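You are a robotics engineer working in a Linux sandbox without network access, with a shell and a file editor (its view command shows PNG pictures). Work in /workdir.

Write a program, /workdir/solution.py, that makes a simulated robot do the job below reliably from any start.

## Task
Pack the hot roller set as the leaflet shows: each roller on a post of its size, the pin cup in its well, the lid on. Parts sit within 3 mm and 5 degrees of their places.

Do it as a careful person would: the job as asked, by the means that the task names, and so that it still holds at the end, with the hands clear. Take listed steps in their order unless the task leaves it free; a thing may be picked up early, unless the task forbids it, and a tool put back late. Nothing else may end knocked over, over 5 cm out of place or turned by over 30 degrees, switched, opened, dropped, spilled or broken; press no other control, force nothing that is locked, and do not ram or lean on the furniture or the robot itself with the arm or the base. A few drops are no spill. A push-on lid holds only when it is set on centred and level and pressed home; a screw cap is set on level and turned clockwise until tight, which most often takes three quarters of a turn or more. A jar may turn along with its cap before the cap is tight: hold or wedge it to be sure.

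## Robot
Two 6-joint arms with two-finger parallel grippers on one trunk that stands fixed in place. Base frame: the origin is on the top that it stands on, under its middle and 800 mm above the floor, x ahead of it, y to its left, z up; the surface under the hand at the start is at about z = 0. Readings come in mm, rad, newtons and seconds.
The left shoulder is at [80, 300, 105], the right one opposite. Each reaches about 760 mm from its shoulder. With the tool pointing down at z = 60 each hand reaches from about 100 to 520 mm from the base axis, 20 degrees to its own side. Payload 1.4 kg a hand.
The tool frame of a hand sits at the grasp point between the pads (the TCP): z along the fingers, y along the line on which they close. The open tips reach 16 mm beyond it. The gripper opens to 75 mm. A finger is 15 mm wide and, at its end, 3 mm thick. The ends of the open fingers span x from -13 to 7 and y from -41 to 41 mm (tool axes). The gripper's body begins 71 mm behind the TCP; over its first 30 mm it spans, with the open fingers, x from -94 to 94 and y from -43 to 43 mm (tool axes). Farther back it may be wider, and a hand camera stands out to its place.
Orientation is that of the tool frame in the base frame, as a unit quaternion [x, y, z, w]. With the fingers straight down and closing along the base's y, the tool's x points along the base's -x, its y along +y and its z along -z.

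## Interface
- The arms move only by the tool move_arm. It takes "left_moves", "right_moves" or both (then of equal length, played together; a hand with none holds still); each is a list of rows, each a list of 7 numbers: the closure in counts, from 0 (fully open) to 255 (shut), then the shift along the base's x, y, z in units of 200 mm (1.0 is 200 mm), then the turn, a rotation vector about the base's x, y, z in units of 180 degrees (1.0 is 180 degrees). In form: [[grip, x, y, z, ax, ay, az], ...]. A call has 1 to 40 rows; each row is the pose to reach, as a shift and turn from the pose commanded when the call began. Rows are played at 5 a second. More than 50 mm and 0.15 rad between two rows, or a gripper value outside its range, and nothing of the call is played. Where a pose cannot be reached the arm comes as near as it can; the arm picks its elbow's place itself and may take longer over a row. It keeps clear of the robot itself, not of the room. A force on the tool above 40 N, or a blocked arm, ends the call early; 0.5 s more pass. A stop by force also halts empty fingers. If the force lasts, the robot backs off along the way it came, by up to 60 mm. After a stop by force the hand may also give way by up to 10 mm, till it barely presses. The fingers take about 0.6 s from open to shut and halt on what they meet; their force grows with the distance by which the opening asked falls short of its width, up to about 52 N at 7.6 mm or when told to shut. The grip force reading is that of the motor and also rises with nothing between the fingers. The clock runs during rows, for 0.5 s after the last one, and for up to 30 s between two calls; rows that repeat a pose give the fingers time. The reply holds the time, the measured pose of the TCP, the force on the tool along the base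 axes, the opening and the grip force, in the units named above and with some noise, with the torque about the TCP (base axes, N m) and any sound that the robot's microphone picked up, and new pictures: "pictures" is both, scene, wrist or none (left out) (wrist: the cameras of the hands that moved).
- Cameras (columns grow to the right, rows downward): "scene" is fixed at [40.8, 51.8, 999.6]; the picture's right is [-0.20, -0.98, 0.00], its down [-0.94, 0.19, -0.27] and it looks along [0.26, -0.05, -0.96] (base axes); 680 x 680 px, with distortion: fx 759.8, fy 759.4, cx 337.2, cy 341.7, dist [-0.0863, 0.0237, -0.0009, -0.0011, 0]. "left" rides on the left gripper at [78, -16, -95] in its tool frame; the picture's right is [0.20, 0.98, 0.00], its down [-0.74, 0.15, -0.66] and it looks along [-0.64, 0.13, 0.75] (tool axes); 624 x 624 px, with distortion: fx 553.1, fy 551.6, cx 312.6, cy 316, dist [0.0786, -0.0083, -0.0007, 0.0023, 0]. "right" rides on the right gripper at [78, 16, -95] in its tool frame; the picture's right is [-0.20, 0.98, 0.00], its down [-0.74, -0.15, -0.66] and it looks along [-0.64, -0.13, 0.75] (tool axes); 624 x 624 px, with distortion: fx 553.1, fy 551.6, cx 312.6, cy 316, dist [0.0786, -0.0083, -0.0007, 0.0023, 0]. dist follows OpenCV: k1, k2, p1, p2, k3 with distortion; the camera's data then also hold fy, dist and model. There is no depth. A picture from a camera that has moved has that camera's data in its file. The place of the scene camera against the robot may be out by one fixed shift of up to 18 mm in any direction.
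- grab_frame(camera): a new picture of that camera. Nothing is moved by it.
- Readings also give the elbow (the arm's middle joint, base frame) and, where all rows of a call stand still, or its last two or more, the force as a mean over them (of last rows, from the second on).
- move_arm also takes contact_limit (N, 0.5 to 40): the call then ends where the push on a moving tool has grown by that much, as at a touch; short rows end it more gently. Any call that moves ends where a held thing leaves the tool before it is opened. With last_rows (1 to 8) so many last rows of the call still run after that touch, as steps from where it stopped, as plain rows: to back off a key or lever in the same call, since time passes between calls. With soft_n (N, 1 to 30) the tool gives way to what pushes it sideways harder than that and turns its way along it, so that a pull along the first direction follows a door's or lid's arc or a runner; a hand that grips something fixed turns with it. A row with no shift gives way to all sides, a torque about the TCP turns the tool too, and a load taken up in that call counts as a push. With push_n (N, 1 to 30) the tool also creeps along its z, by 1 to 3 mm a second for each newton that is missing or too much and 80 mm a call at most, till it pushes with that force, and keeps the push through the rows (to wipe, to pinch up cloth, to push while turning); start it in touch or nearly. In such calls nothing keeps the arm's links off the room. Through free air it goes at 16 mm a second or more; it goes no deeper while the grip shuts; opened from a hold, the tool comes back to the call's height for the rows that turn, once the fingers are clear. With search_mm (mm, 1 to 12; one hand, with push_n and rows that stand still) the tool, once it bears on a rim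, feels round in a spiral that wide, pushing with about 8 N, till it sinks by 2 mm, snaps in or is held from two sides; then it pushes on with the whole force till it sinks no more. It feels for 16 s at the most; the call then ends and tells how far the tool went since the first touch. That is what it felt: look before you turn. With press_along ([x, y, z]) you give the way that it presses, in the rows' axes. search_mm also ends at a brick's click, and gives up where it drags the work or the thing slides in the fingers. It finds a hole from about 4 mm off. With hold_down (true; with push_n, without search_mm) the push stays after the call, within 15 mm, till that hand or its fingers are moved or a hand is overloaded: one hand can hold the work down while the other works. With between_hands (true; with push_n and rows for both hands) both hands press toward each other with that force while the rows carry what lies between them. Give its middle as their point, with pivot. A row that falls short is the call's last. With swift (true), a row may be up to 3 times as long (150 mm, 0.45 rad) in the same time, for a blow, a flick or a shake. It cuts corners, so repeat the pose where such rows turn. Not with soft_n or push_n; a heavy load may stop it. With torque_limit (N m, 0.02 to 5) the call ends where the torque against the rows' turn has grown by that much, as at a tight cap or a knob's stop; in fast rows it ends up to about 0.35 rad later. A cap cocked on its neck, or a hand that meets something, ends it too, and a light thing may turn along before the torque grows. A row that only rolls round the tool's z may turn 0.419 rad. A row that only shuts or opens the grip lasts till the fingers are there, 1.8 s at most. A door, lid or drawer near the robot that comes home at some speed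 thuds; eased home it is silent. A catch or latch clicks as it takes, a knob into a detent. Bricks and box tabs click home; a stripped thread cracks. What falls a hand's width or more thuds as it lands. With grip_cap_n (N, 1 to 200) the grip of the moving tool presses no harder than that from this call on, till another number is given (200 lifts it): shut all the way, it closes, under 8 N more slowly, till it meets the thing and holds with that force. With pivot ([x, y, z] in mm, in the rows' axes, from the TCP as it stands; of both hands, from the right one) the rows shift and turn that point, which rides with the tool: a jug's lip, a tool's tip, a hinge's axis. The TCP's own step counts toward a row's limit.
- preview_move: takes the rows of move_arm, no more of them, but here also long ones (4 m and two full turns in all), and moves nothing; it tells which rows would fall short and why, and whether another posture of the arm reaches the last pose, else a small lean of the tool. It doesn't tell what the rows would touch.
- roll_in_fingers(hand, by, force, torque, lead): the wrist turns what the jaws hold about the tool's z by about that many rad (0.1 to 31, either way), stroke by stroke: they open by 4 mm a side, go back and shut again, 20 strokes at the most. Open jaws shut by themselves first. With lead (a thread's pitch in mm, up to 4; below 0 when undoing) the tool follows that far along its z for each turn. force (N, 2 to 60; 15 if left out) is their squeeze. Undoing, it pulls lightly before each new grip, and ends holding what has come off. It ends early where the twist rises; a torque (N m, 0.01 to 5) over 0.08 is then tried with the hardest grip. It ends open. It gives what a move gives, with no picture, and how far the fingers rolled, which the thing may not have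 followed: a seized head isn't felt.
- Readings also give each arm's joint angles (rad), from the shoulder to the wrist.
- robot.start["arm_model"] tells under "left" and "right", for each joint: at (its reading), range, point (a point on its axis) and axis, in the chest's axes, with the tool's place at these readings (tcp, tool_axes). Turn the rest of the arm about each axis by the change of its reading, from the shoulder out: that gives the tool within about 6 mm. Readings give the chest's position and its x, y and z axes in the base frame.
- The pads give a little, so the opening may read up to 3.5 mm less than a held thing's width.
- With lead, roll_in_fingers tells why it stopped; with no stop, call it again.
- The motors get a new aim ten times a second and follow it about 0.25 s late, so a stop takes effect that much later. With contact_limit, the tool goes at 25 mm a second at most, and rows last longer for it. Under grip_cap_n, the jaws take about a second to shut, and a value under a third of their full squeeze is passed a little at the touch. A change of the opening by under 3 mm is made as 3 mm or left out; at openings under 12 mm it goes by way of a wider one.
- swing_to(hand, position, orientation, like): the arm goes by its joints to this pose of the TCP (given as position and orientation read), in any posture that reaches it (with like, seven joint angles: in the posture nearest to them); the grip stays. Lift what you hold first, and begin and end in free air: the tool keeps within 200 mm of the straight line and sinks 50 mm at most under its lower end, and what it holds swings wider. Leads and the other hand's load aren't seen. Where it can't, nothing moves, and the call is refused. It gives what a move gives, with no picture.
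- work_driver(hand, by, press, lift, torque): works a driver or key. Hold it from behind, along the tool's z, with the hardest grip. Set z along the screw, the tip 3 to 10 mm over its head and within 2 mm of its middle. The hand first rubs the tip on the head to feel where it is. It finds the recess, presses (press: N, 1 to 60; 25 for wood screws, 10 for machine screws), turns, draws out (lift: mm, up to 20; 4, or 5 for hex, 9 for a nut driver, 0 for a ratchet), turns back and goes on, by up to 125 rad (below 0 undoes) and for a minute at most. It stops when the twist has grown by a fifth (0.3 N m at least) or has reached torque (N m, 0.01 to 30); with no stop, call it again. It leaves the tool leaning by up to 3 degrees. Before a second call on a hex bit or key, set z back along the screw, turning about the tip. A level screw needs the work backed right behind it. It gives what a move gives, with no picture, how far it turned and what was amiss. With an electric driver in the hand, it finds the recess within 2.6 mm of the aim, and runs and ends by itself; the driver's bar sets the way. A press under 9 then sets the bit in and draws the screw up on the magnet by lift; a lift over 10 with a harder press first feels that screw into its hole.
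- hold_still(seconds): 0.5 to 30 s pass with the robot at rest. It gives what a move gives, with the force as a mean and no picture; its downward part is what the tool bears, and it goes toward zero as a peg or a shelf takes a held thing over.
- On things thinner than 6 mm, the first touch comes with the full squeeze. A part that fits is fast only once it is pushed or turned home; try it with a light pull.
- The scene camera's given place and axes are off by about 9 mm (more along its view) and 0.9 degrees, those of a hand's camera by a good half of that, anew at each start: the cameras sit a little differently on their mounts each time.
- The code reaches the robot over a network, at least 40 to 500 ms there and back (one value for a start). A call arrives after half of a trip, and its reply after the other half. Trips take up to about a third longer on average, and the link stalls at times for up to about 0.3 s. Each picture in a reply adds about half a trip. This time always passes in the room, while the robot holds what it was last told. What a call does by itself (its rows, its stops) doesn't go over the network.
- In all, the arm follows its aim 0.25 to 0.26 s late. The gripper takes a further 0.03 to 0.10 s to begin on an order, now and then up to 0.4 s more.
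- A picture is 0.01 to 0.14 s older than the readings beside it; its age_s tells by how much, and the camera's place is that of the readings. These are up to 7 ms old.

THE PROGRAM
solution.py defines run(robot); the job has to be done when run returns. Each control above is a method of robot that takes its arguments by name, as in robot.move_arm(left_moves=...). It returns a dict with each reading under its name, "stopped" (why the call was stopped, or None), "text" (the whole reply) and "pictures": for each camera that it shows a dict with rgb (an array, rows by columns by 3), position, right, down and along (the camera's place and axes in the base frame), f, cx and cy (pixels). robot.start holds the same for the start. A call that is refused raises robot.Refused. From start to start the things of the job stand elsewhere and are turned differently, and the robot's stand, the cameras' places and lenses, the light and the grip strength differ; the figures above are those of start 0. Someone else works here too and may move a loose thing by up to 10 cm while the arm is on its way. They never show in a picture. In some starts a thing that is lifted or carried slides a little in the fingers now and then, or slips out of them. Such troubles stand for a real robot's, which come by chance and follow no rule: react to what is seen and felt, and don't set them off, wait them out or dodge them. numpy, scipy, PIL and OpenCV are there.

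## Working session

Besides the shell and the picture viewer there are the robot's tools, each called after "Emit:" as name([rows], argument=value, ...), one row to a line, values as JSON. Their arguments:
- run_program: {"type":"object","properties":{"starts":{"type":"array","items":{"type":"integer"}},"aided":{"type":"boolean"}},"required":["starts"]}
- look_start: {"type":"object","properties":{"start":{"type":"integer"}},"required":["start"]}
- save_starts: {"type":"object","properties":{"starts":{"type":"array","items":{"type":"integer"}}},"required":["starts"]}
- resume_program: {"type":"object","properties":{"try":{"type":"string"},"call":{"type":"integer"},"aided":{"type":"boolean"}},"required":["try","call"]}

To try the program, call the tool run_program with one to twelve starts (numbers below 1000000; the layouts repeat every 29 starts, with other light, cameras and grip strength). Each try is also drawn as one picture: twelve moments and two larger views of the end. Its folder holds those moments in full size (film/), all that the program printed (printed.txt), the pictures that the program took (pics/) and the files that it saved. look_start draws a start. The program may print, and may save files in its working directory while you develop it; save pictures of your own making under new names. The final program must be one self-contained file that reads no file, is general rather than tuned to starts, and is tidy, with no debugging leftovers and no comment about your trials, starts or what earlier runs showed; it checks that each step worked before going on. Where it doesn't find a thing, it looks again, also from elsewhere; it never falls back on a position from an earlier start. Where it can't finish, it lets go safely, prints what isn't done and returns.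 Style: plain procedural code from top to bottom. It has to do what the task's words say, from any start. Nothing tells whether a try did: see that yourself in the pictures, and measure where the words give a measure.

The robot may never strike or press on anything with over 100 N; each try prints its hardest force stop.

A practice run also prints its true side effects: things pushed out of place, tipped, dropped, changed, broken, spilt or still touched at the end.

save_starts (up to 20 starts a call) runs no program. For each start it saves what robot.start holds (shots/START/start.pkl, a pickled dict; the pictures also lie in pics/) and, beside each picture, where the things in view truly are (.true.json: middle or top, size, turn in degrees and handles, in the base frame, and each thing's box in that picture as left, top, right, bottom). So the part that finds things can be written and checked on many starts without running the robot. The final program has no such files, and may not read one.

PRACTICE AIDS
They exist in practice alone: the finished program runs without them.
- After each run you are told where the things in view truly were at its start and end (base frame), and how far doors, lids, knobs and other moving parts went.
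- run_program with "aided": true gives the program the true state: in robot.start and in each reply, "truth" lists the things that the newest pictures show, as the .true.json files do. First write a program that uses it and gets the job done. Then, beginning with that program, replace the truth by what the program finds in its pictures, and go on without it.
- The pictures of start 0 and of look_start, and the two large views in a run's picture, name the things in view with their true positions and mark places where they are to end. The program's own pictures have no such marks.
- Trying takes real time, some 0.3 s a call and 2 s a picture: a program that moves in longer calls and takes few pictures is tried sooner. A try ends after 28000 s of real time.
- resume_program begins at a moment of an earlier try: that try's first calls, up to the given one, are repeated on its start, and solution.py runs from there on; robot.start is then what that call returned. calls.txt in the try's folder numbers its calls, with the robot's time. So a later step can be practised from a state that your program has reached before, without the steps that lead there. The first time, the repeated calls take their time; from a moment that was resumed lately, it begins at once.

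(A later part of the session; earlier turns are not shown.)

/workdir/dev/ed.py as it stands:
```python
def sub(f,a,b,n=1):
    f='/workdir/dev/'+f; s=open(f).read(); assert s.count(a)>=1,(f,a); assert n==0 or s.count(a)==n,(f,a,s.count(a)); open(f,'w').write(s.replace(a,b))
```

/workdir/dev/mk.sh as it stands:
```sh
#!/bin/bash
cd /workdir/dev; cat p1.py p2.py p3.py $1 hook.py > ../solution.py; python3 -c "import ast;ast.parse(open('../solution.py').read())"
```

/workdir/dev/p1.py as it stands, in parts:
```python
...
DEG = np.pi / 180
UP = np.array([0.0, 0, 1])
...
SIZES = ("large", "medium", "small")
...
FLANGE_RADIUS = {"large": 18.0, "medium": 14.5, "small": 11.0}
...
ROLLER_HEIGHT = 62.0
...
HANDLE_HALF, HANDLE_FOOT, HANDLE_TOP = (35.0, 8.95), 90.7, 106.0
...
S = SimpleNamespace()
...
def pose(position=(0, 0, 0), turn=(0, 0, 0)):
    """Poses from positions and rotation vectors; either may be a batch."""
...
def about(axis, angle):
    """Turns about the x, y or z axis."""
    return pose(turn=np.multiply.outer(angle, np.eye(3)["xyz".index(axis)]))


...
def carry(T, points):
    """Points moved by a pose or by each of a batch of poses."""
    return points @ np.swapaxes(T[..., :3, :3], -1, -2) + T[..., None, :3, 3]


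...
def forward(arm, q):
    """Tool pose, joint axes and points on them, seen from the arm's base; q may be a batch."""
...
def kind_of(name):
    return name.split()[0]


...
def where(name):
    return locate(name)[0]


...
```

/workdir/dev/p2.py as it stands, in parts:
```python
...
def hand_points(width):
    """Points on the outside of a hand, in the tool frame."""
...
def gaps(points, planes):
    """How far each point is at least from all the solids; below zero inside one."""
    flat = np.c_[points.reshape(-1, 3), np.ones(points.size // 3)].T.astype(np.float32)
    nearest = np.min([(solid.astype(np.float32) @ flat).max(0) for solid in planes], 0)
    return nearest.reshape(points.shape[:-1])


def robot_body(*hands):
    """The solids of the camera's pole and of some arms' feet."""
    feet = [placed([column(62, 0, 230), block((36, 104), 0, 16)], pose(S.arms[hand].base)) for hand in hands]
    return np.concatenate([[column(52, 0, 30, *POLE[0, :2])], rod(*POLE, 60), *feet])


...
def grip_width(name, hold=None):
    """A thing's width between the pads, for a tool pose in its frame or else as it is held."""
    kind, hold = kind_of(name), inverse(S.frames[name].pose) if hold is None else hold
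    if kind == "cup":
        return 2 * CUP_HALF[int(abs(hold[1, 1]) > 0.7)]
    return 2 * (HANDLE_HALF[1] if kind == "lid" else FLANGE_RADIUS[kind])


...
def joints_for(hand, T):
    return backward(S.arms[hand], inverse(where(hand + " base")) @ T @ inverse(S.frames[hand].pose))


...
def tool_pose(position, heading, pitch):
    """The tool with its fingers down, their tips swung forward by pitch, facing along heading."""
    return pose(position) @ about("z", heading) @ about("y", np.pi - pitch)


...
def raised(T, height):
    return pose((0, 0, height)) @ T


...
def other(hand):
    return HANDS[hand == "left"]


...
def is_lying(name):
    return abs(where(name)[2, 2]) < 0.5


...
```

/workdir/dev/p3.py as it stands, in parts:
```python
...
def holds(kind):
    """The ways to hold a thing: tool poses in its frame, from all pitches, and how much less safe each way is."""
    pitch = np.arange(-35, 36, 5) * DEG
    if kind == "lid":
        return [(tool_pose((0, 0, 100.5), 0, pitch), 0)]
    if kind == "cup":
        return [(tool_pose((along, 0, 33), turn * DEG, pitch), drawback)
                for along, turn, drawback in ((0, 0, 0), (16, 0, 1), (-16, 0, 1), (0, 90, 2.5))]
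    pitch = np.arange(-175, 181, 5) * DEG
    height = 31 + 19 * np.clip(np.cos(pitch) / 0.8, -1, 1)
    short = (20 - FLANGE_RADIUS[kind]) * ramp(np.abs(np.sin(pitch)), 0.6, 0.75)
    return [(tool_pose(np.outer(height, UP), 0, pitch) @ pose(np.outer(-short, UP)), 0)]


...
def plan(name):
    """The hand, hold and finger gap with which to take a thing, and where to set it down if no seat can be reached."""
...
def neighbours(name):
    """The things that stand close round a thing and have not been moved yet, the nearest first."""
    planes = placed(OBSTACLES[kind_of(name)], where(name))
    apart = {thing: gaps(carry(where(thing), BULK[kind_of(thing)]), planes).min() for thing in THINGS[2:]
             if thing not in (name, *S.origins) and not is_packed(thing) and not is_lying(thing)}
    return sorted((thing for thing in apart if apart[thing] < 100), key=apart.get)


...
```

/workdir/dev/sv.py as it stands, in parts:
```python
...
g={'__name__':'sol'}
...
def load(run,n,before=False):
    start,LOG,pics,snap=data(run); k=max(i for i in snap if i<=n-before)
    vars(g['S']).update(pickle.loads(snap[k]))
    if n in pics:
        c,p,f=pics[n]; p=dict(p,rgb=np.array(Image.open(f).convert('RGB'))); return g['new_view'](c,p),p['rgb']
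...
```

```bash
cd /workdir/dev; export OMP_NUM_THREADS=1 OPENBLAS_NUM_THREADS=1; python3 - <<'E'
from ed import sub
sub('p3.py','''    return [(tool_pose(np.outer(height, UP), 0, pitch) @ pose(np.outer(-short, UP)), 0)]
''','''    by_ends = pose(UP * ROLLER_HEIGHT / 2) @ about("x", np.array([90, -90]) * DEG) @ pose(-UP * short.max())
    return [(tool_pose(np.outer(height, UP), 0, pitch) @ pose(np.outer(-short, UP)), 0), (by_ends, 5)]
''')
sub('p2.py','''    return 2 * (HANDLE_HALF[1] if kind == "lid" else FLANGE_RADIUS[kind])
''','''    if kind == "lid":
        return 2 * HANDLE_HALF[1]
    return ROLLER_HEIGHT if abs(hold[2, 1]) > 0.7 else 2 * FLANGE_RADIUS[kind]
''')
E
cat > w9.py <<'E'
from sv import *
G=g['SimpleNamespace'](**g); S=G.S; DEG=G.DEG
np.set_printoptions(precision=2,suppress=True,linewidth=200)
for i in sys.argv[1:]:
    vars(S).update(pickle.load(open(f'/tmp/mock{i}.pkl','rb')))
    n=next(n for n in G.ROLLERS if n in S.frames and G.is_lying(n)); j=G.plan(n)
    print(i,n,j and (j.cost,j.hand,j.gap,j.hold[:3],j.stop_at is not None and j.stop_at[:3]))
E
python3 w9.py 35 45 48; cat drop.py; grep -l LYING ../runs/0[234]*/trace.txt | tr '\n' ' '
```

```text
35 large roller 3 None
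45 large roller 3 None
48 small roller 2 (np.float64(35.09431858149679), 'left', 9, array([[-0.34, -0.  ,  0.94, -8.46],
       [ 0.94, -0.  ,  0.34, -3.08],
       [ 0.  ,  1.  ,  0.  , 31.  ]]), array([[  0.  ,  -0.87,   0.5 , 264.5 ],
       [  0.  ,   0.5 ,   0.87, 233.15],
       [ -1.  ,   0.  ,   0.  ,  16.  ]]))

# ---- practice only: let things fall
_DROP = dict(p=0.35, done=set(), lo=0.0, hi=1.0, kinds=None)
_travel = travel
def travel(hand, goal):
    name = held_by(hand); d = _DROP
    d.setdefault('rng', np.random.default_rng(int(abs(S.robot.start['left_position'][2]) * 10)))
    if not name or name in d['done'] or np.linalg.norm((inverse(where('case')) @ goal)[:2, 3]) > 150: return _travel(hand, goal)
    d['done'].add(name)
    if d['rng'].random() > d['p'] or (d['kinds'] and kind_of(name) not in d['kinds']): return _travel(hand, goal)
    path, rest = [joints_now(hand)], route(hand, goal)
    for q in rest: path += between(hand, path[-1], q, 33)
    k = int(d['rng'].uniform(d['lo'], d['hi']) * len(path))
    for first in range(1, k + 1, 30): play(hand, path[first:min(first + 30, k + 1)])
    _t('DROP', name, where(name)[:3, 3], (inverse(where('case')) @ where(name))[:3, 3]); print('DROP', name, (inverse(where('case')) @ where(name))[:3, 3].round())
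    grip(hand, grip_width(name) + 8); S.robot.hold_still(seconds=0.6); grip(hand, 0, 20)
    raise Setback('dropped')
../runs/022_start76/trace.txt ../runs/022_start77/trace.txt ../runs/022_start79/trace.txt ../runs/023_start90/trace.txt ../runs/029_start119/trace.txt ../runs/043_start3/trace.txt 
```

```bash
cd /workdir/dev; cat > ends.py <<'E'

# ---- practice only: force the hold by the ends on a lying roller
_access = access
def access(name, places, gap, rise):
    cost = _access(name, places, gap, rise)
    if kind_of(name) in SIZES and len(places) == 1 and is_lying(name) and name not in S.origins and np.allclose(places[0], where(name)):
        cost[:, :, :-2] += 60
    return cost
E
cat ends.py drop.py > /tmp/both.py; sed -i 's/p=0.35, done=set(), lo=0.0, hi=1.0, kinds=None/p=0.3, done=set(), lo=0.35, hi=0.85, kinds=SIZES/' /tmp/both.py; ./mk.sh /tmp/both.py
```

```text
(no output)
```

Emit:
run_program(starts=[119,129,135,132])

```text
start 119: the program ran to its end; ended at 745 s after 279 calls; force stops 0; side effects: none; picture: runs/045_start119/film.png
truly, at the start (base frame, mm): roller case middle [303.0, -150.0, 52.0], turned -90.0 degrees; large hair roller middle [223.0, 40.0, 36.0], turned -90.0 degrees; large hair roller middle [303.0, 180.0, 36.0], turned -90.0 degrees; large hair roller middle [383.0, 110.0, 36.0], turned -90.0 degrees; medium hair roller middle [111.0, 34.0, 14.0], turned -82.0 degrees; medium hair roller middle [303.0, 40.0, 36.0], turned -90.0 degrees; medium hair roller middle [383.0, 180.0, 36.0], turned -90.0 degrees; small hair roller middle [223.0, 180.0, 36.0], turned -90.0 degrees; small hair roller middle [383.0, 40.0, 36.0], turned -90.0 degrees; small hair roller middle [303.0, 110.0, 36.0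], turned -90.0 degrees; pin cup middle [181.0, -80.0, 25.0], turned -180.0 degrees; clear roller lid middle [303.0, -415.0, 58.0], turned -180.0 degrees; grey work mat middle [303.0, -150.0, 3.0], turned -90.0 degrees; roller leaflet middle [567.0, -150.0, 133.0], turned -90.0 degrees
truly, at the end (base frame, mm): roller case middle [303.0, -150.0, 52.0], turned -90.0 degrees; large hair roller middle [347.0, -119.0, 80.0], turned -100.0 degrees; large hair roller middle [347.0, -65.0, 80.0], turned -110.0 degrees; large hair roller middle [347.0, -176.0, 80.0], turned -120.0 degrees; medium hair roller middle [299.0, -65.0, 80.0], turned 105.0 degrees; medium hair roller middle [299.0, -175.0, 80.0], turned -119.0 degrees; medium hair roller middle [299.0, -120.0, 80.0], turned -100.0 degrees; small hair roller middle [257.0, -175.0, 80.0], turned -141.0 degrees; small hair roller middle [257.0, -65.0, 80.0], turned -19.0 degrees; small hair roller middle [257.0, -120.0, 80.0], turned -140.0 degrees; pin cup middle [303.0, -233.0, 69.0], turned 90.0 degrees; clear roller lid middle [304.0, -150.0, 94.0], turned -90.0 degrees; polish lid middle [230.0, -790.0, 15.0], turned -90.0 degrees; polish tin middle [230.0, -790.0, 8.0], turned -90.0 degrees; polish dauber middle [220.0, -880.0, 37.0], turned -90.0 degrees; shoe brush middle [325.0, -850.0, 20.0], turned -85.0 degrees
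The set is packed.
calls 279 pics 67 packed 11 setbacks 0

start 129: the program ran to its end; ended at 839 s after 334 calls; force stops 0; side effects: none; picture: runs/045_start129/film.png
truly, at the start (base frame, mm): roller case middle [303.0, 0.0, 52.0], turned -90.0 degrees; large hair roller middle [223.0, 190.0, 36.0], turned -90.0 degrees; large hair roller middle [303.0, 330.0, 36.0], turned -90.0 degrees; large hair roller middle [383.0, 260.0, 36.0], turned -90.0 degrees; medium hair roller middle [223.0, 260.0, 36.0], turned -90.0 degrees; medium hair roller middle [303.0, 190.0, 36.0], turned -90.0 degrees; medium hair roller middle [383.0, 330.0, 36.0], turned -90.0 degrees; small hair roller middle [223.0, 330.0, 36.0], turned -90.0 degrees; small hair roller middle [383.0, 190.0, 36.0], turned -90.0 degrees; small hair roller middle [303.0, 260.0, 36.0], turned -90.0 degrees; pin cup middle [181.0, 70.0, 25.0], turned -180.0 degrees; clear roller lid middle [303.0, -265.0, 58.0], turned -180.0 degrees; grey work mat middle [303.0, 0.0, 3.0], turned -90.0 degrees; roller leaflet middle [567.0, 0.0, 133.0], turned -90.0 degrees
truly, at the end (base frame, mm): roller case middle [303.0, 0.0, 52.0], turned -90.0 degrees; large hair roller middle [347.0, 85.0, 80.0], turned -70.0 degrees; large hair roller middle [347.0, 30.0, 80.0], turned -140.0 degrees; large hair roller middle [347.0, -25.0, 80.0], turned -176.0 degrees; medium hair roller middle [299.0, 85.0, 80.0], turned -140.0 degrees; medium hair roller middle [299.0, 30.0, 80.0], turned -70.0 degrees; medium hair roller middle [299.0, -25.0, 80.0], turned -120.0 degrees; small hair roller middle [257.0, 85.0, 80.0], turned -150.0 degrees; small hair roller middle [257.0, 30.0,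 80.0], turned -160.0 degrees; small hair roller middle [257.0, -25.0, 80.0], turned 177.0 degrees; pin cup middle [302.0, -83.0, 69.0], turned 90.0 degrees; clear roller lid middle [304.0, 1.0, 94.0], turned -90.0 degrees; polish lid middle [230.0, -640.0, 15.0], turned -90.0 degrees; polish tin middle [230.0, -640.0, 8.0], turned -90.0 degrees; polish dauber middle [220.0, -730.0, 37.0], turned -90.0 degrees; shoe brush middle [325.0, -700.0, 20.0], turned -85.0 degrees
DROP large roller 2 [ 95. 124. 127.]
Setback: the large roller 2 has left the fingers
Setback: out of reach
Setback: out of reach
DROP medium roller 1 [ -0. 189. 112.]
Setback: the medium roller 1 has left the fingers
DROP small roller 2 [  7. 171. 128.]
Setback: the small roller 2 has left the fingers
The set is packed.
calls 334 pics 72 packed 11 setbacks 5

start 135: the program ran to its end; ended at 993 s after 359 calls; force stops 0; side effects: none; picture: runs/045_start135/film.png
truly, at the start (base frame, mm): roller case middle [303.0, 50.0, 52.0], turned -90.0 degrees; large hair roller middle [223.0, 240.0, 36.0], turned -90.0 degrees; large hair roller middle [303.0, 380.0, 36.0], turned -90.0 degrees; large hair roller middle [383.0, 310.0, 36.0], turned -90.0 degrees; medium hair roller middle [45.0, 155.0, 31.0], turned -122.0 degrees; medium hair roller middle [303.0, 240.0, 36.0], turned -90.0 degrees; medium hair roller middle [383.0, 380.0, 36.0], turned -90.0 degrees; small hair roller middle [223.0, 380.0, 36.0], turned -90.0 degrees; small hair roller middle [383.0, 240.0, 36.0], turned -90.0 degrees; small hair roller middle [303.0, 310.0, 36.0], turned -90.0 degrees; pin cup middle [119.0, 118.0, 23.0], turned 80.0 degrees; clear roller lid middle [303.0, -215.0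, 58.0], turned 180.0 degrees; grey work mat middle [303.0, 50.0, 3.0], turned -90.0 degrees; roller leaflet middle [567.0, 50.0, 133.0], turned -90.0 degrees; polish lid middle [230.0, -590.0, 15.0], turned -90.0 degrees; polish tin middle [230.0, -590.0, 8.0], turned -90.0 degrees
truly, at the end (base frame, mm): roller case middle [303.0, 50.0, 52.0], turned -90.0 degrees; large hair roller middle [346.0, 135.0, 80.0], turned -140.0 degrees; large hair roller middle [347.0, 80.0, 80.0], turned -150.0 degrees; large hair roller middle [347.0, 26.0, 80.0], turned -130.0 degrees; medium hair roller middle [299.0, 80.0, 80.0], turned -161.0 degrees; medium hair roller middle [299.0, 25.0, 80.0], turned -80.0 degrees; medium hair roller middle [299.0, 135.0, 80.0], turned -111.0 degrees; small hair roller middle [257.0, 135.0, 80.0], turned -79.0 degrees; small hair roller middle [257.0, 25.0, 80.0], turned -90.0 degrees; small hair roller middle [257.0, 80.0, 80.0], turned -110.0 degrees; pin cup middle [304.0, -34.0, 69.0], turned -90.0 degrees; clear roller lid middle [304.0, 51.0, 94.0], turned -90.0 degrees; polish lid middle [230.0, -590.0, 15.0], turned -90.0 degrees; polish dauber middle [220.0, -680.0, 37.0], turned -90.0 degrees; polish tin middle [230.0, -590.0, 8.0], turned -90.0 degrees; shoe brush middle [325.0, -650.0, 20.0], turned -85.0 degrees
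Setback: out of reach
Setback: out of reach
DROP medium roller 1 [  1. 190. 122.]
Setback: the medium roller 1 has left the fingers
Setback: the lid is not where it was
The set is packed.
calls 359 pics 84 packed 11 setbacks 4

start 132: the program ran to its end; ended at 559 s after 159 calls; force stops 0; side effects: none; picture: runs/045_start132/film.png
truly, at the start (base frame, mm): roller case middle [303.0, -50.0, 52.0], turned -90.0 degrees; large hair roller middle [223.0, 140.0, 36.0], turned -90.0 degrees; large hair roller middle [303.0, 280.0, 36.0], turned -90.0 degrees; large hair roller middle [383.0, 210.0, 36.0], turned -90.0 degrees; medium hair roller middle [72.0, 50.0, 31.0], turned 132.0 degrees; medium hair roller middle [303.0, 140.0, 36.0], turned -90.0 degrees; medium hair roller middle [383.0, 280.0, 36.0], turned -90.0 degrees; small hair roller middle [223.0, 280.0, 36.0], turned -90.0 degrees; small hair roller middle [383.0, 140.0, 36.0], turned -90.0 degrees; small hair roller middle [303.0, 210.0, 36.0], turned -90.0 degrees; pin cup middle [181.0, 20.0, 25.0], turned -180.0 degrees; clear roller lid middle [303.0, -315.0, 58.0], turned -180.0 degrees; grey work mat middle [303.0, -50.0, 3.0], turned -90.0 degrees; roller leaflet middle [567.0, -50.0, 133.0], turned -90.0 degrees
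truly, at the end (base frame, mm): roller case middle [303.0, -50.0, 52.0], turned -90.0 degrees; large hair roller middle [82.0, -3.0, 17.0], turned -170.0 degrees; large hair roller middle [347.0, 35.0, 80.0], turned -119.0 degrees; large hair roller middle [347.0, -19.0, 80.0], turned -121.0 degrees; medium hair roller middle [72.0, 50.0, 31.0], turned 132.0 degrees; medium hair roller middle [303.0, 140.0, 36.0], turned -90.0 degrees; medium hair roller middle [383.0, 280.0, 36.0], turned -90.0 degrees; small hair roller middle [223.0, 280.0, 36.0], turned -90.0 degrees; small hair roller middle [383.0, 140.0, 36.0], turned -90.0 degrees; small hair roller middle [303.0, 210.0, 36.0], turned -90.0 degrees; pin cup middle [181.0, 20.0, 25.0], turned -180.0 degrees; clear roller lid middle [303.0, -315.0, 58.0], turned -180.0 degrees; polish lid middle [230.0, -690.0, 15.0], turned -90.0 degrees; polish tin middle [230.0, -690.0, 8.0], turned -90.0 degrees; polish dauber middle [220.0, -780.0, 37.0], turned -90.0 degrees; shoe brush middle [325.0, -750.0, 20.0], turned -85.0 degrees
DROP large roller 1 [-63. 179. 124.]
Setback: the large roller 1 has left the fingers
Setback: stopped in row 15 (left hand): the held thing left the tool; the commanded pose is now the measured one
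Setback: out of reach
Setback: out of reach
Setback: out of reach
Setback: out of reach
Setback: out of reach
Setback: out of reach
Not done: large roller 1, medium roller 1, medium roller 2, medium roller 3, small roller 1, small roller 2, small roller 3, cup, lid
calls 159 pics 30 packed 2 setbacks 8
```

```bash
cd /workdir/dev; sed -n '/DROP/,$p' ../runs/045_start132/trace.txt | cut -c1-210 | grep -v "^\[[0-9]*\]   settle" | head -120
```

```text
[81] DROP large roller 1 [231.9 123.9 128.6] [-63.3 178.5 123.8]
[82] TEXT heard: thud
[82] grip (44.0,) F[ 0.4  0.7 -0.4] w44.6 t252.9
[84] SETBACK in grip the large roller 1 has left the fingers
[85] grip (8.0,) F[0.6 3.6 1.4] w7.9 t257.8
[85] RECOVERED
[86] travel right [199.1  65.5 287.9] err [-0.6 -0.1 -1.8  0.  -0.2 -0.3] F[-0.5  1.1 -0.3] w7.9 t264.1
[87] grip (75.0,) F[-0.5 -1.  -0.5] w74.6 t265.3
[88] find right camera l1[244,136,23]LYING
[88] stock right camera missing  True packed 2
[88] SEARCHED
[89] travel right [295.  119.8 259.3] err [ 0.5  1.4 -1.8  0.  -0.2 -0.1] F[-2.  -0.6 -2.2] w74.6 t270.6
[90] look right ok ce mt l3 m2 s1 s2 l2 m1 cp s3 BAD 
[90] follow large roller 1 True l1:102/.65/.55/1.0 None [243.4 136.1  23.1 -39.1  83.8  39. ]
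[91] travel right [131.3 -17.2 217.7] err [-1.  -0.9  1.2 -0.3  0.3  0.5] F[0.8 1.4 2. ] w74.6 t277.4
[92] look right ok ce mt m1 m2 s1 s2 s3 cp l3 l2 BAD 
[92] follow large roller 1 True l1:101/.77/.75/.5 None [243.6 135.9  23.  -39.6  83.5  39.6]
[92] ENDS large roller 1 [0.6 0.8 0. ]
[92] plan large roller 1 [243.6 135.9  23. ] left cost 45.4 gap 4 pitch 90 [100.   11.   18.   69.3  69.3 -69.3]
[93] travel right [ 166.  -591.3  180. ] err [ 1.2  0.2 -1.7 -0.3  0.2  0.2] F[-0.2 -0.7 -0.4] w74.6 t291.4
[94] travel left [263.  160.1  65. ] err [-1.   0.4 -1.   0.   0.3 -0.1] F[-0.6  0.1 -1. ] w69.6 t298.0
[95] look left ok m1 s1 s2 mt ce l3 BAD 
[95] follow large roller 1 True l1:103/.72/.68/.9 None [243.5 135.8  23.2 -39.   83.7  39.1]
[95] == take large roller 1 None [None, None]
[95] plan large roller 1 [243.5 135.8  23.2] left cost 54.7 gap 4 pitch 90 [100.   11.   18.   69.3  69.3 -69.3]
[96] travel left [262.8 160.   65.1] err [-0.6  1.1  0.2 -0.   0.1 -0.1] F[-0.7  0.1  0.2] w69.6 t306.0
[97] look left ok m1 s1 s2 l3 mt ce BAD 
[97] follow large roller 1 True l1:102/.71/.67/.9 None [243.4 135.7  23.2 -39.1  83.7  39.1]
[107]   glide  [262.7 159.9  25.1] err [-0.1  1.3 -0.3 -0.1  0.3 -0.1] F[ 1.2 -1.3  0.4] w69.6 t318.4
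[108] grip (0, 28) F[-1.   0.5  0.3] w61.4 t320.3
[109]   glide  [262.8 161.1  49.9] err [ 0.3 -0.4 -0.  -0.  -0.2  0.2] F[-1.   0.1  0.6] w61.4 t322.1
[109] == take large roller 1 None ['large roller 1', None]
[111] STOPPED stopped in row 15 (left hand): the held thing left the tool; the commanded pose is now the measured one
[111] TEXT stopped in row 15 (left hand): the held thing left the tool; the commanded pose is now the measured one
[111] SETBACK in travel stopped in row 15 (left hand): the held thing left the tool; the commanded pose is now the measured one
[112] grip (46.0,) F[ 0.4 -0.2 -0.1] w46.2 t334.5
[113] RECOVERED
[116] travel left [ 95.8  85.1 258.7] err [ 0.4  0.8 -0.7  0.1 -0.4 -0. ] F[-0.5 -0.3 -0.8] w46.2 t353.6
[117] grip (75.0,) F[-0.1  0.5 -1. ] w74.9 t354.7
[118] find left camera l1[69,24,18]LYING
[118] stock left camera missing  True packed 2
[118] SEARCHED
[119] travel left [166.  591.3 180. ] err [ 1.5  0.6 -2.   0.3  0.1 -0.3] F[-0.3  1.2  0.8] w74.9 t364.6
[122] travel right [ 111.7 -124.2  192.5] err [ 0.1  0.4  0.4  0.2 -0.2  0.2] F[ 1.4  0.4 -1.5] w74.6 t381.5
[123] look right ok m3 cp mt BAD 
[123] follow large roller 1 True l1:147/.73/.69/.9 None [ 69.6  23.   18.   62.3  73.4 -62.4]
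[126] travel right [ 166.  -591.3  180. ] err [ 0.5  2.2 -0.9  0.1  0.3 -0.2] F[ 0.7 -0.8  0.4] w74.6 t399.6
[128] travel left [ 21.3 112.4 229.4] err [ 1.  -0.3  0.3  0.2 -0.1  0.1] F[ 0.5 -0.2  1.8] w74.9 t408.1
[129] look left ok ce mt l3 m1 m3 cp l2 ld s1 BAD 
[129] follow large roller 1 True l1:92/.75/.71/.8 None [ 69.4  23.4  18.   62.2  73.6 -62.2]
[129] ENDS large roller 1 [ 0.2 -1.  -0. ]
[129] plan large roller 1 [69.4 23.4 18. ] right cost 21.6 gap 9 pitch 50 None
[131] travel left [166.  591.3 180. ] err [ 1.4 -0.8 -1.3  0.3  0.2  0. ] F[1.1 1.9 1.4] w74.9 t423.4
[133] TEXT right hand out of reach, approached as far as the arm can: row 10 (row 10: the arm would meet the robot's body; short by 3.0 mm and 0.0 rad)
[133] SETBACK in travel out of reach
[134] RECOVERED
[134] plan large roller 1 [69.4 23.4 18. ] right cost 31.2 gap 9 pitch 50 None
[135] TEXT right hand out of reach, approached as far as the arm can: row 2 (row 2: the arm would meet the robot's body; short by 6.0 mm and 0.0 rad)
[135] SETBACK in travel out of reach
[136] RECOVERED
[136] plan large roller 1 [69.4 23.4 18. ] left cost 37.5 gap 4 pitch 80 [100.   11.   18.   69.3  69.3 -69.3]
[138] travel right [ 166.  -591.3  180. ] err [ 0.2  0.5 -4.1  0.   0.5 -0.3] F[ 0.   1.5 -1.7] w54.8 t457.2
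[140] TEXT left hand out of reach, approached as far as the arm can: row 10 (row 10: the arm would meet the robot's body; short by 11.0 mm and 0.0 rad)
[140] SETBACK in travel out of reach
[141] RECOVERED
[141] plan large roller 1 [69.4 23.4 18. ] right cost 41.6 gap 9 pitch 50 None
[143] travel left [166.  591.3 180. ] err [-1.   0.9 -2.1  0.3  0.3 -0. ] F[0.8 2.4 2.6] w44.9 t483.1
[145] TEXT right hand out of reach, approached as far as the arm can: row 10 (row 10: the arm would meet the robot's body; short by 8.0 mm and 0.0 rad)
[145] SETBACK in travel out of reach
[146] RECOVERED
[146] plan large roller 1 [69.4 23.4 18. ] left cost 47.5 gap 4 pitch 80 [100.   11.   18.   69.3  69.3 -69.3]
[148] travel right [ 166.  -591.3  180. ] err [-0.1  0.8 -2.3  0.1  0.4 -0.1] F[ 0.2  0.2 -0.4] w54.8 t509.4
[150] TEXT left hand out of reach, approached as far as the arm can: row 10 (row 10: the arm would meet the robot's body; short by 14.0 mm and 0.0 rad)
[150] SETBACK in travel out of reach
[151] RECOVERED
[151] plan large roller 1 [69.4 23.4 18. ] right cost 51.6 gap 9 pitch 50 None
[153] travel left [166.  591.3 180. ] err [-3.2 -2.3 -0.9  0.1  0.1 -0. ] F[1.  1.2 1.4] w44.9 t535.9
[155] TEXT right hand out of reach, approached as far as the arm can: row 10 (row 10: the arm would meet the robot's body; short by 6.0 mm and 0.0 rad)
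[155] SETBACK in travel out of reach
[156] RECOVERED
[157] RECOVERED
[159] travel right [ 166.  -591.3  180. ] err [ 0.5 -1.1 -3.5  0.   0.4  0.1] F[ 0.3 -0.7  0.2] w54.8 t559.2
[159] packed 2 cpu 113 {'case': [295.1, -55.5, 4.9, -0.0, -0.0, -0.2], 'cup': [173.0, 15.2, 5.5, 0.2, 0.3, 89.6], 'lid': [293.3, -320.9, 5.2, 0.1, -0.1, -0.1]}
```

```bash
cd /workdir/dev; for s in 129 135; do grep -B3 "SETBACK.*\(reach\|lid\)" ../runs/045_start$s/trace.txt | cut -c1-210; done; grep -A22 "ENDS" ../runs/045_start119/trace.txt | cut -c1-200
```

```text
[99] plan large roller 2 [  -6.8 -104.5   18. ] right cost 14.7 gap 9 pitch 60 None
[101] travel left [166.1 591.2 180. ] err [-1.3  0.8  1.2 -0.3  0.   0.2] F[0.6 2.  1.8] w68.8 t312.6
[103] TEXT right hand out of reach, approached as far as the arm can: row 2 (row 2: the arm would meet the robot's body; short by 4.0 mm and 0.0 rad)
[103] SETBACK in travel out of reach
--
[107] follow large roller 2 True l2:139/.73/.71/.9 None [  -6.8 -105.3   18.1   23.9   87.7  -23.9]
[109]   settle err [ 1.   1.   0.6 -1.7 -0.1  0.4] sag [ 0.  -0.4  0.1  0.2  0.   0.3] F[ 0.8 -1.   0.1] w54.0 t342.7
[110] TEXT right hand out of reach, approached as far as the arm can: row 5 (row 5: the arm would meet the robot's body; short by 4.0 mm and 0.0 rad)
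[110] SETBACK in glide out of reach
[98] follow medium roller 3 True m3:142/.80/.78/.9 None [ 42.6 156.9   0.6  -0.1   0.1  -0. ]
[99]   settle err [-0.  -0.1  6.2 -0.2  0.1  0.2] sag [-0.   0.1 -0.1 -0.   0.  -0.1] F[-0.8  0.8  0.1] w47.3 t286.7
[100] TEXT left hand out of reach, approached as far as the arm can: row 6 (row 6: the arm would meet the robot's body; short by 5.0 mm and 0.0 rad)
[100] SETBACK in glide out of reach
--
[127] follow medium roller 3 True m3:133/.74/.68/.9 None [ 43.8 158.4   0.5   0.1   0.1  -0. ]
[128]   settle err [-0.2 -1.9  3.9 -0.4  0.1 -0.5] sag [ 0.  -0.2 -0.3  0.3  0.1 -0.1] F[ 0.1  0.5 -0.4] w47.3 t390.6
[129] TEXT left hand out of reach, approached as far as the arm can: row 4 (row 4: the arm would meet the robot's body; short by 9.0 mm and 0.0 rad)
[129] SETBACK in glide out of reach
--
[321] travel right [ 300.2 -212.5  145.9] err [-0.1  0.8  1.8 -0.4 -0.1  0.1] F[-1.5  0.8  0. ] w35.7 t899.1
[322] look right ok  BAD 
[322] follow lid False ld:100/.52/.50/.5 None [ 300.3 -213.1    5.4   -0.3   -0.1   -0.1]
[322] SETBACK in take the lid is not where it was
[103] ENDS medium roller 2 [-1.  -0.1  0. ]
[103] plan medium roller 1 [301.   38.3   5. ] right cost 0.5 gap 9 pitch 10 None
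[103] plan medium roller 2 [140.4  36.5  15.1] left cost 34.4 gap 9 pitch 90 [ 226.8   75.5   19.5  110.4   29.6 -110.4]
[103] plan medium roller 3 [381.1 178.1   5.1] left cost 2.4 gap 9 pitch 20 None
[106] travel right [ 166.  -591.3  180. ] err [-0.1 -0.6 -0.3 -0.   0.2 -0.1] F[ 0.9 -1.2  0.9] w74.9 t357.4
[108] travel left [109.9  31.1  60.6] err [-0.4 -1.1  0.3  0.3  0.1 -0.1] F[-0.9 -0.7  0.2] w74.9 t367.6
[109] look left ok cp mt BAD 
[109] follow medium roller 2 True m2:106/.66/.57/.9 None [ 140.8   36.4   14.3  122.9    8.8 -123.1]
[111]   settle err [-0.1 -1.5  2.5  0.6  0.8 -0.7] sag [-0.1 -0.1 -0.  -0.1 -0.1  0.1] F[-0.6  2.5  0.8] w74.9 t370.8
[112]   glide  [110.3  31.   19.8] err [ 0.3 -0.2 -0.5  0.3 -0.1 -0. ] F[ 0.1  0.3 -0.2] w74.9 t372.9
[112]   settle err [ 0.3 -0.2 -0.5 -0.1  0.3  0.1] sag [-0.1 -0.1 -0.  -0.1  0.   0.1] F[ 0.1  0.3 -0.2] w74.9 t372.9
[113] grip (0, 28) F[-0.5  1.1  0.2] w61.7 t375.1
[114]   glide  [110.6  30.6  44.2] err [-0.2 -0.6 -1.6 -0.  -0.1  0. ] F[-0.8  0.4 -1.7] w61.7 t377.1
[114] == take medium roller 2 None ['medium roller 2', None]
[115] travel left [200.3  59.5  49.5] err [-1.6  1.2 -0.3  0.   0.3 -0.1] F[ 0.3 -1.6  0.5] w61.7 t379.4
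[116] look left ok mt ce BAD 
[116] follow medium roller 2 True m2:95/.67/.58/.8 left [  0.3  31.2   5.1  -7.4 -89.9  -0. ]
[117]   glide  [199.9  59.7  30.5] err [ 0.6  0.7 -0.   0.1  0.1 -0.2] F[ 0.6 -1.4 -0.1] w61.7 t382.7
[118]   glide PRESS [199.9  59.7  23. ] err [-0.   1.6  1.   0.   0.1 -0.1] F[0.9 1.6 4.5] w61.7 t384.5
[119] grip (69.0,) F[0.  0.7 0. ] w68.6 t385.8
[120] == set_down medium roller 2 None [None, None]
[120] plan medium roller 1 [301.3  38.    5.1] right cost 0.9 gap 9 pitch 10 None
[120] plan medium roller 2 [226.8  75.5  19.5] left cost 11.2 gap 9 pitch 65 None
```

```bash
cd /workdir/dev; export OMP_NUM_THREADS=1 OPENBLAS_NUM_THREADS=1; python3 - <<'E'
import pickle,glob,os
k=0
for d in sorted(glob.glob('/workdir/runs/0[0-4]*_start*'))[::-1]:
    try: start,LOG=pickle.load(open(d+'/log.pkl','rb'))
    except Exception: continue
    for i,(kk,a,r) in enumerate(LOG):
        if kk=='preview_move' and 'every row' not in r['text'] and k<7:
            k+=1; print(os.path.basename(d),i+1,len(next(iter(a.values()))),r['text'][:600].replace('\n',' | '))
E
cat > w9.py <<'E'
from sv import *
G=g['SimpleNamespace'](**g); S=G.S; DEG=G.DEG
np.set_printoptions(precision=1,suppress=True,linewidth=200)
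load('045_start132',129); n='large roller 1'
def show(j): 
    if not j: return None
    T=G.where(n)@j.hold; arm=S.arms[j.hand]; q=G.joints_for(j.hand,T); pts=G.hand_points(60)
    rd=lambda T:G.gaps(G.carry(G.pose(arm.base)@G.forward(arm,G.joints_for(j.hand,T)-arm.offsets)[0],pts),G.robot_body(G.other(j.hand))).min()
    return round(j.cost,1),j.hand,j.gap,T[:3,2].round(2),T[:3,0].round(2),np.degrees(q),rd(T),rd(G.raised(T,40))
for k in range(4):
    j=G.plan(n); print(show(j)); S.arms[j.hand].tried.append(G.where(n)@j.hold)
for a in S.arms.values(): a.tried=[]
print(G.neighbours(n))
for t in G.neighbours(n): S.frames.pop(t)
for k in range(4):
    j=G.plan(n); print(show(j)); S.arms[j.hand].tried.append(G.where(n)@j.hold)
E
python3 w9.py
```

```text
045_start135 92 5 left hand would fall short: row 5 (row 5: the arm would meet the robot's body; short by 8.0 mm and 0.0 rad; no clear posture reaches the last pose from here; it does with the tool turned by [0.209, -0.157, 0.035] rad about the base axes)
045_start135 95 5 left hand would fall short: row 5 (row 5: the arm would meet the robot's body; short by 11.0 mm and 0.0 rad; no clear posture reaches the last pose from here)
045_start135 105 5 left hand would fall short: row 4, 5 (row 4: the arm would meet the robot's body; short by 7.0 mm and 0.0 rad; no clear posture reaches the last pose from here)
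045_start135 108 5 left hand would fall short: row 5 (row 5: the arm would meet the robot's body; short by 8.0 mm and 0.0 rad; no clear posture reaches the last pose from here)
045_start135 112 5 left hand would fall short: row 3, 4, 5 (row 3: the arm would meet the robot's body; short by 9.0 mm and 0.0 rad; no clear posture reaches the last pose from here)
045_start135 116 5 left hand would fall short: row 4, 5 (row 4: the arm would meet the robot's body; short by 8.0 mm and 0.0 rad; no clear posture reaches the last pose from here)
045_start135 122 5 right hand would fall short: row 5 (row 5: the arm would meet the robot's body; short by 6.0 mm and 0.0 rad; no clear posture reaches the last pose from here; it does with the tool turned by [0.052, -0.209, -0.157] rad about the base axes)
(np.float64(21.6), 'right', 9, array([-0.1,  0.6, -0.8]), array([ 0.1, -0.8, -0.6]), array([ 80.2, -15.4, 150.3,   7.3,  77.3, -14.2]), np.float32(0.34272385), np.float32(11.762375))
(np.float64(31.6), 'right', 9, array([-0.1,  0.6, -0.8]), array([ 0.1, -0.8, -0.6]), array([ 80.2, -15.4, 150.3,   7.3,  77.3, -14.2]), np.float32(0.34272385), np.float32(11.762375))
(np.float64(37.1), 'left', 4, array([-0. ,  0.2, -1. ]), array([-0.2,  1. ,  0.2]), array([86.9, 30.1, 92. , 67.6, 87.9,  6.3]), np.float32(-4.229454), np.float32(6.516674))
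(np.float64(41.6), 'right', 9, array([-0.1,  0.6, -0.8]), array([ 0.1, -0.8, -0.6]), array([ 80.2, -15.4, 150.3,   7.3,  77.3, -14.2]), np.float32(0.34272385), np.float32(11.762375))
['medium roller 3', 'cup']
(np.float64(21.6), 'right', 9, array([-0.1,  0.6, -0.8]), array([ 0.1, -0.8, -0.6]), array([ 80.2, -15.4, 150.3,   7.3,  77.3, -14.2]), np.float32(0.34272385), np.float32(11.762375))
(np.float64(31.6), 'right', 9, array([-0.1,  0.6, -0.8]), array([ 0.1, -0.8, -0.6]), array([ 80.2, -15.4, 150.3,   7.3,  77.3, -14.2]), np.float32(0.34272385), np.float32(11.762375))
(np.float64(37.0), 'left', 4, array([-0. ,  0.2, -1. ]), array([-0.2,  1. ,  0.2]), array([86.9, 30.1, 92. , 67.6, 87.9,  6.3]), np.float32(-4.229454), np.float32(6.516674))
(np.float64(37.0), 'right', 9, array([-0.5, -0.1, -0.9]), array([-0.8, -0.1,  0.5]), array([ 65.8,  29.9, 104.6,  64. ,  64.6,  52.7]), np.float32(25.20409), np.float32(35.457966))
```

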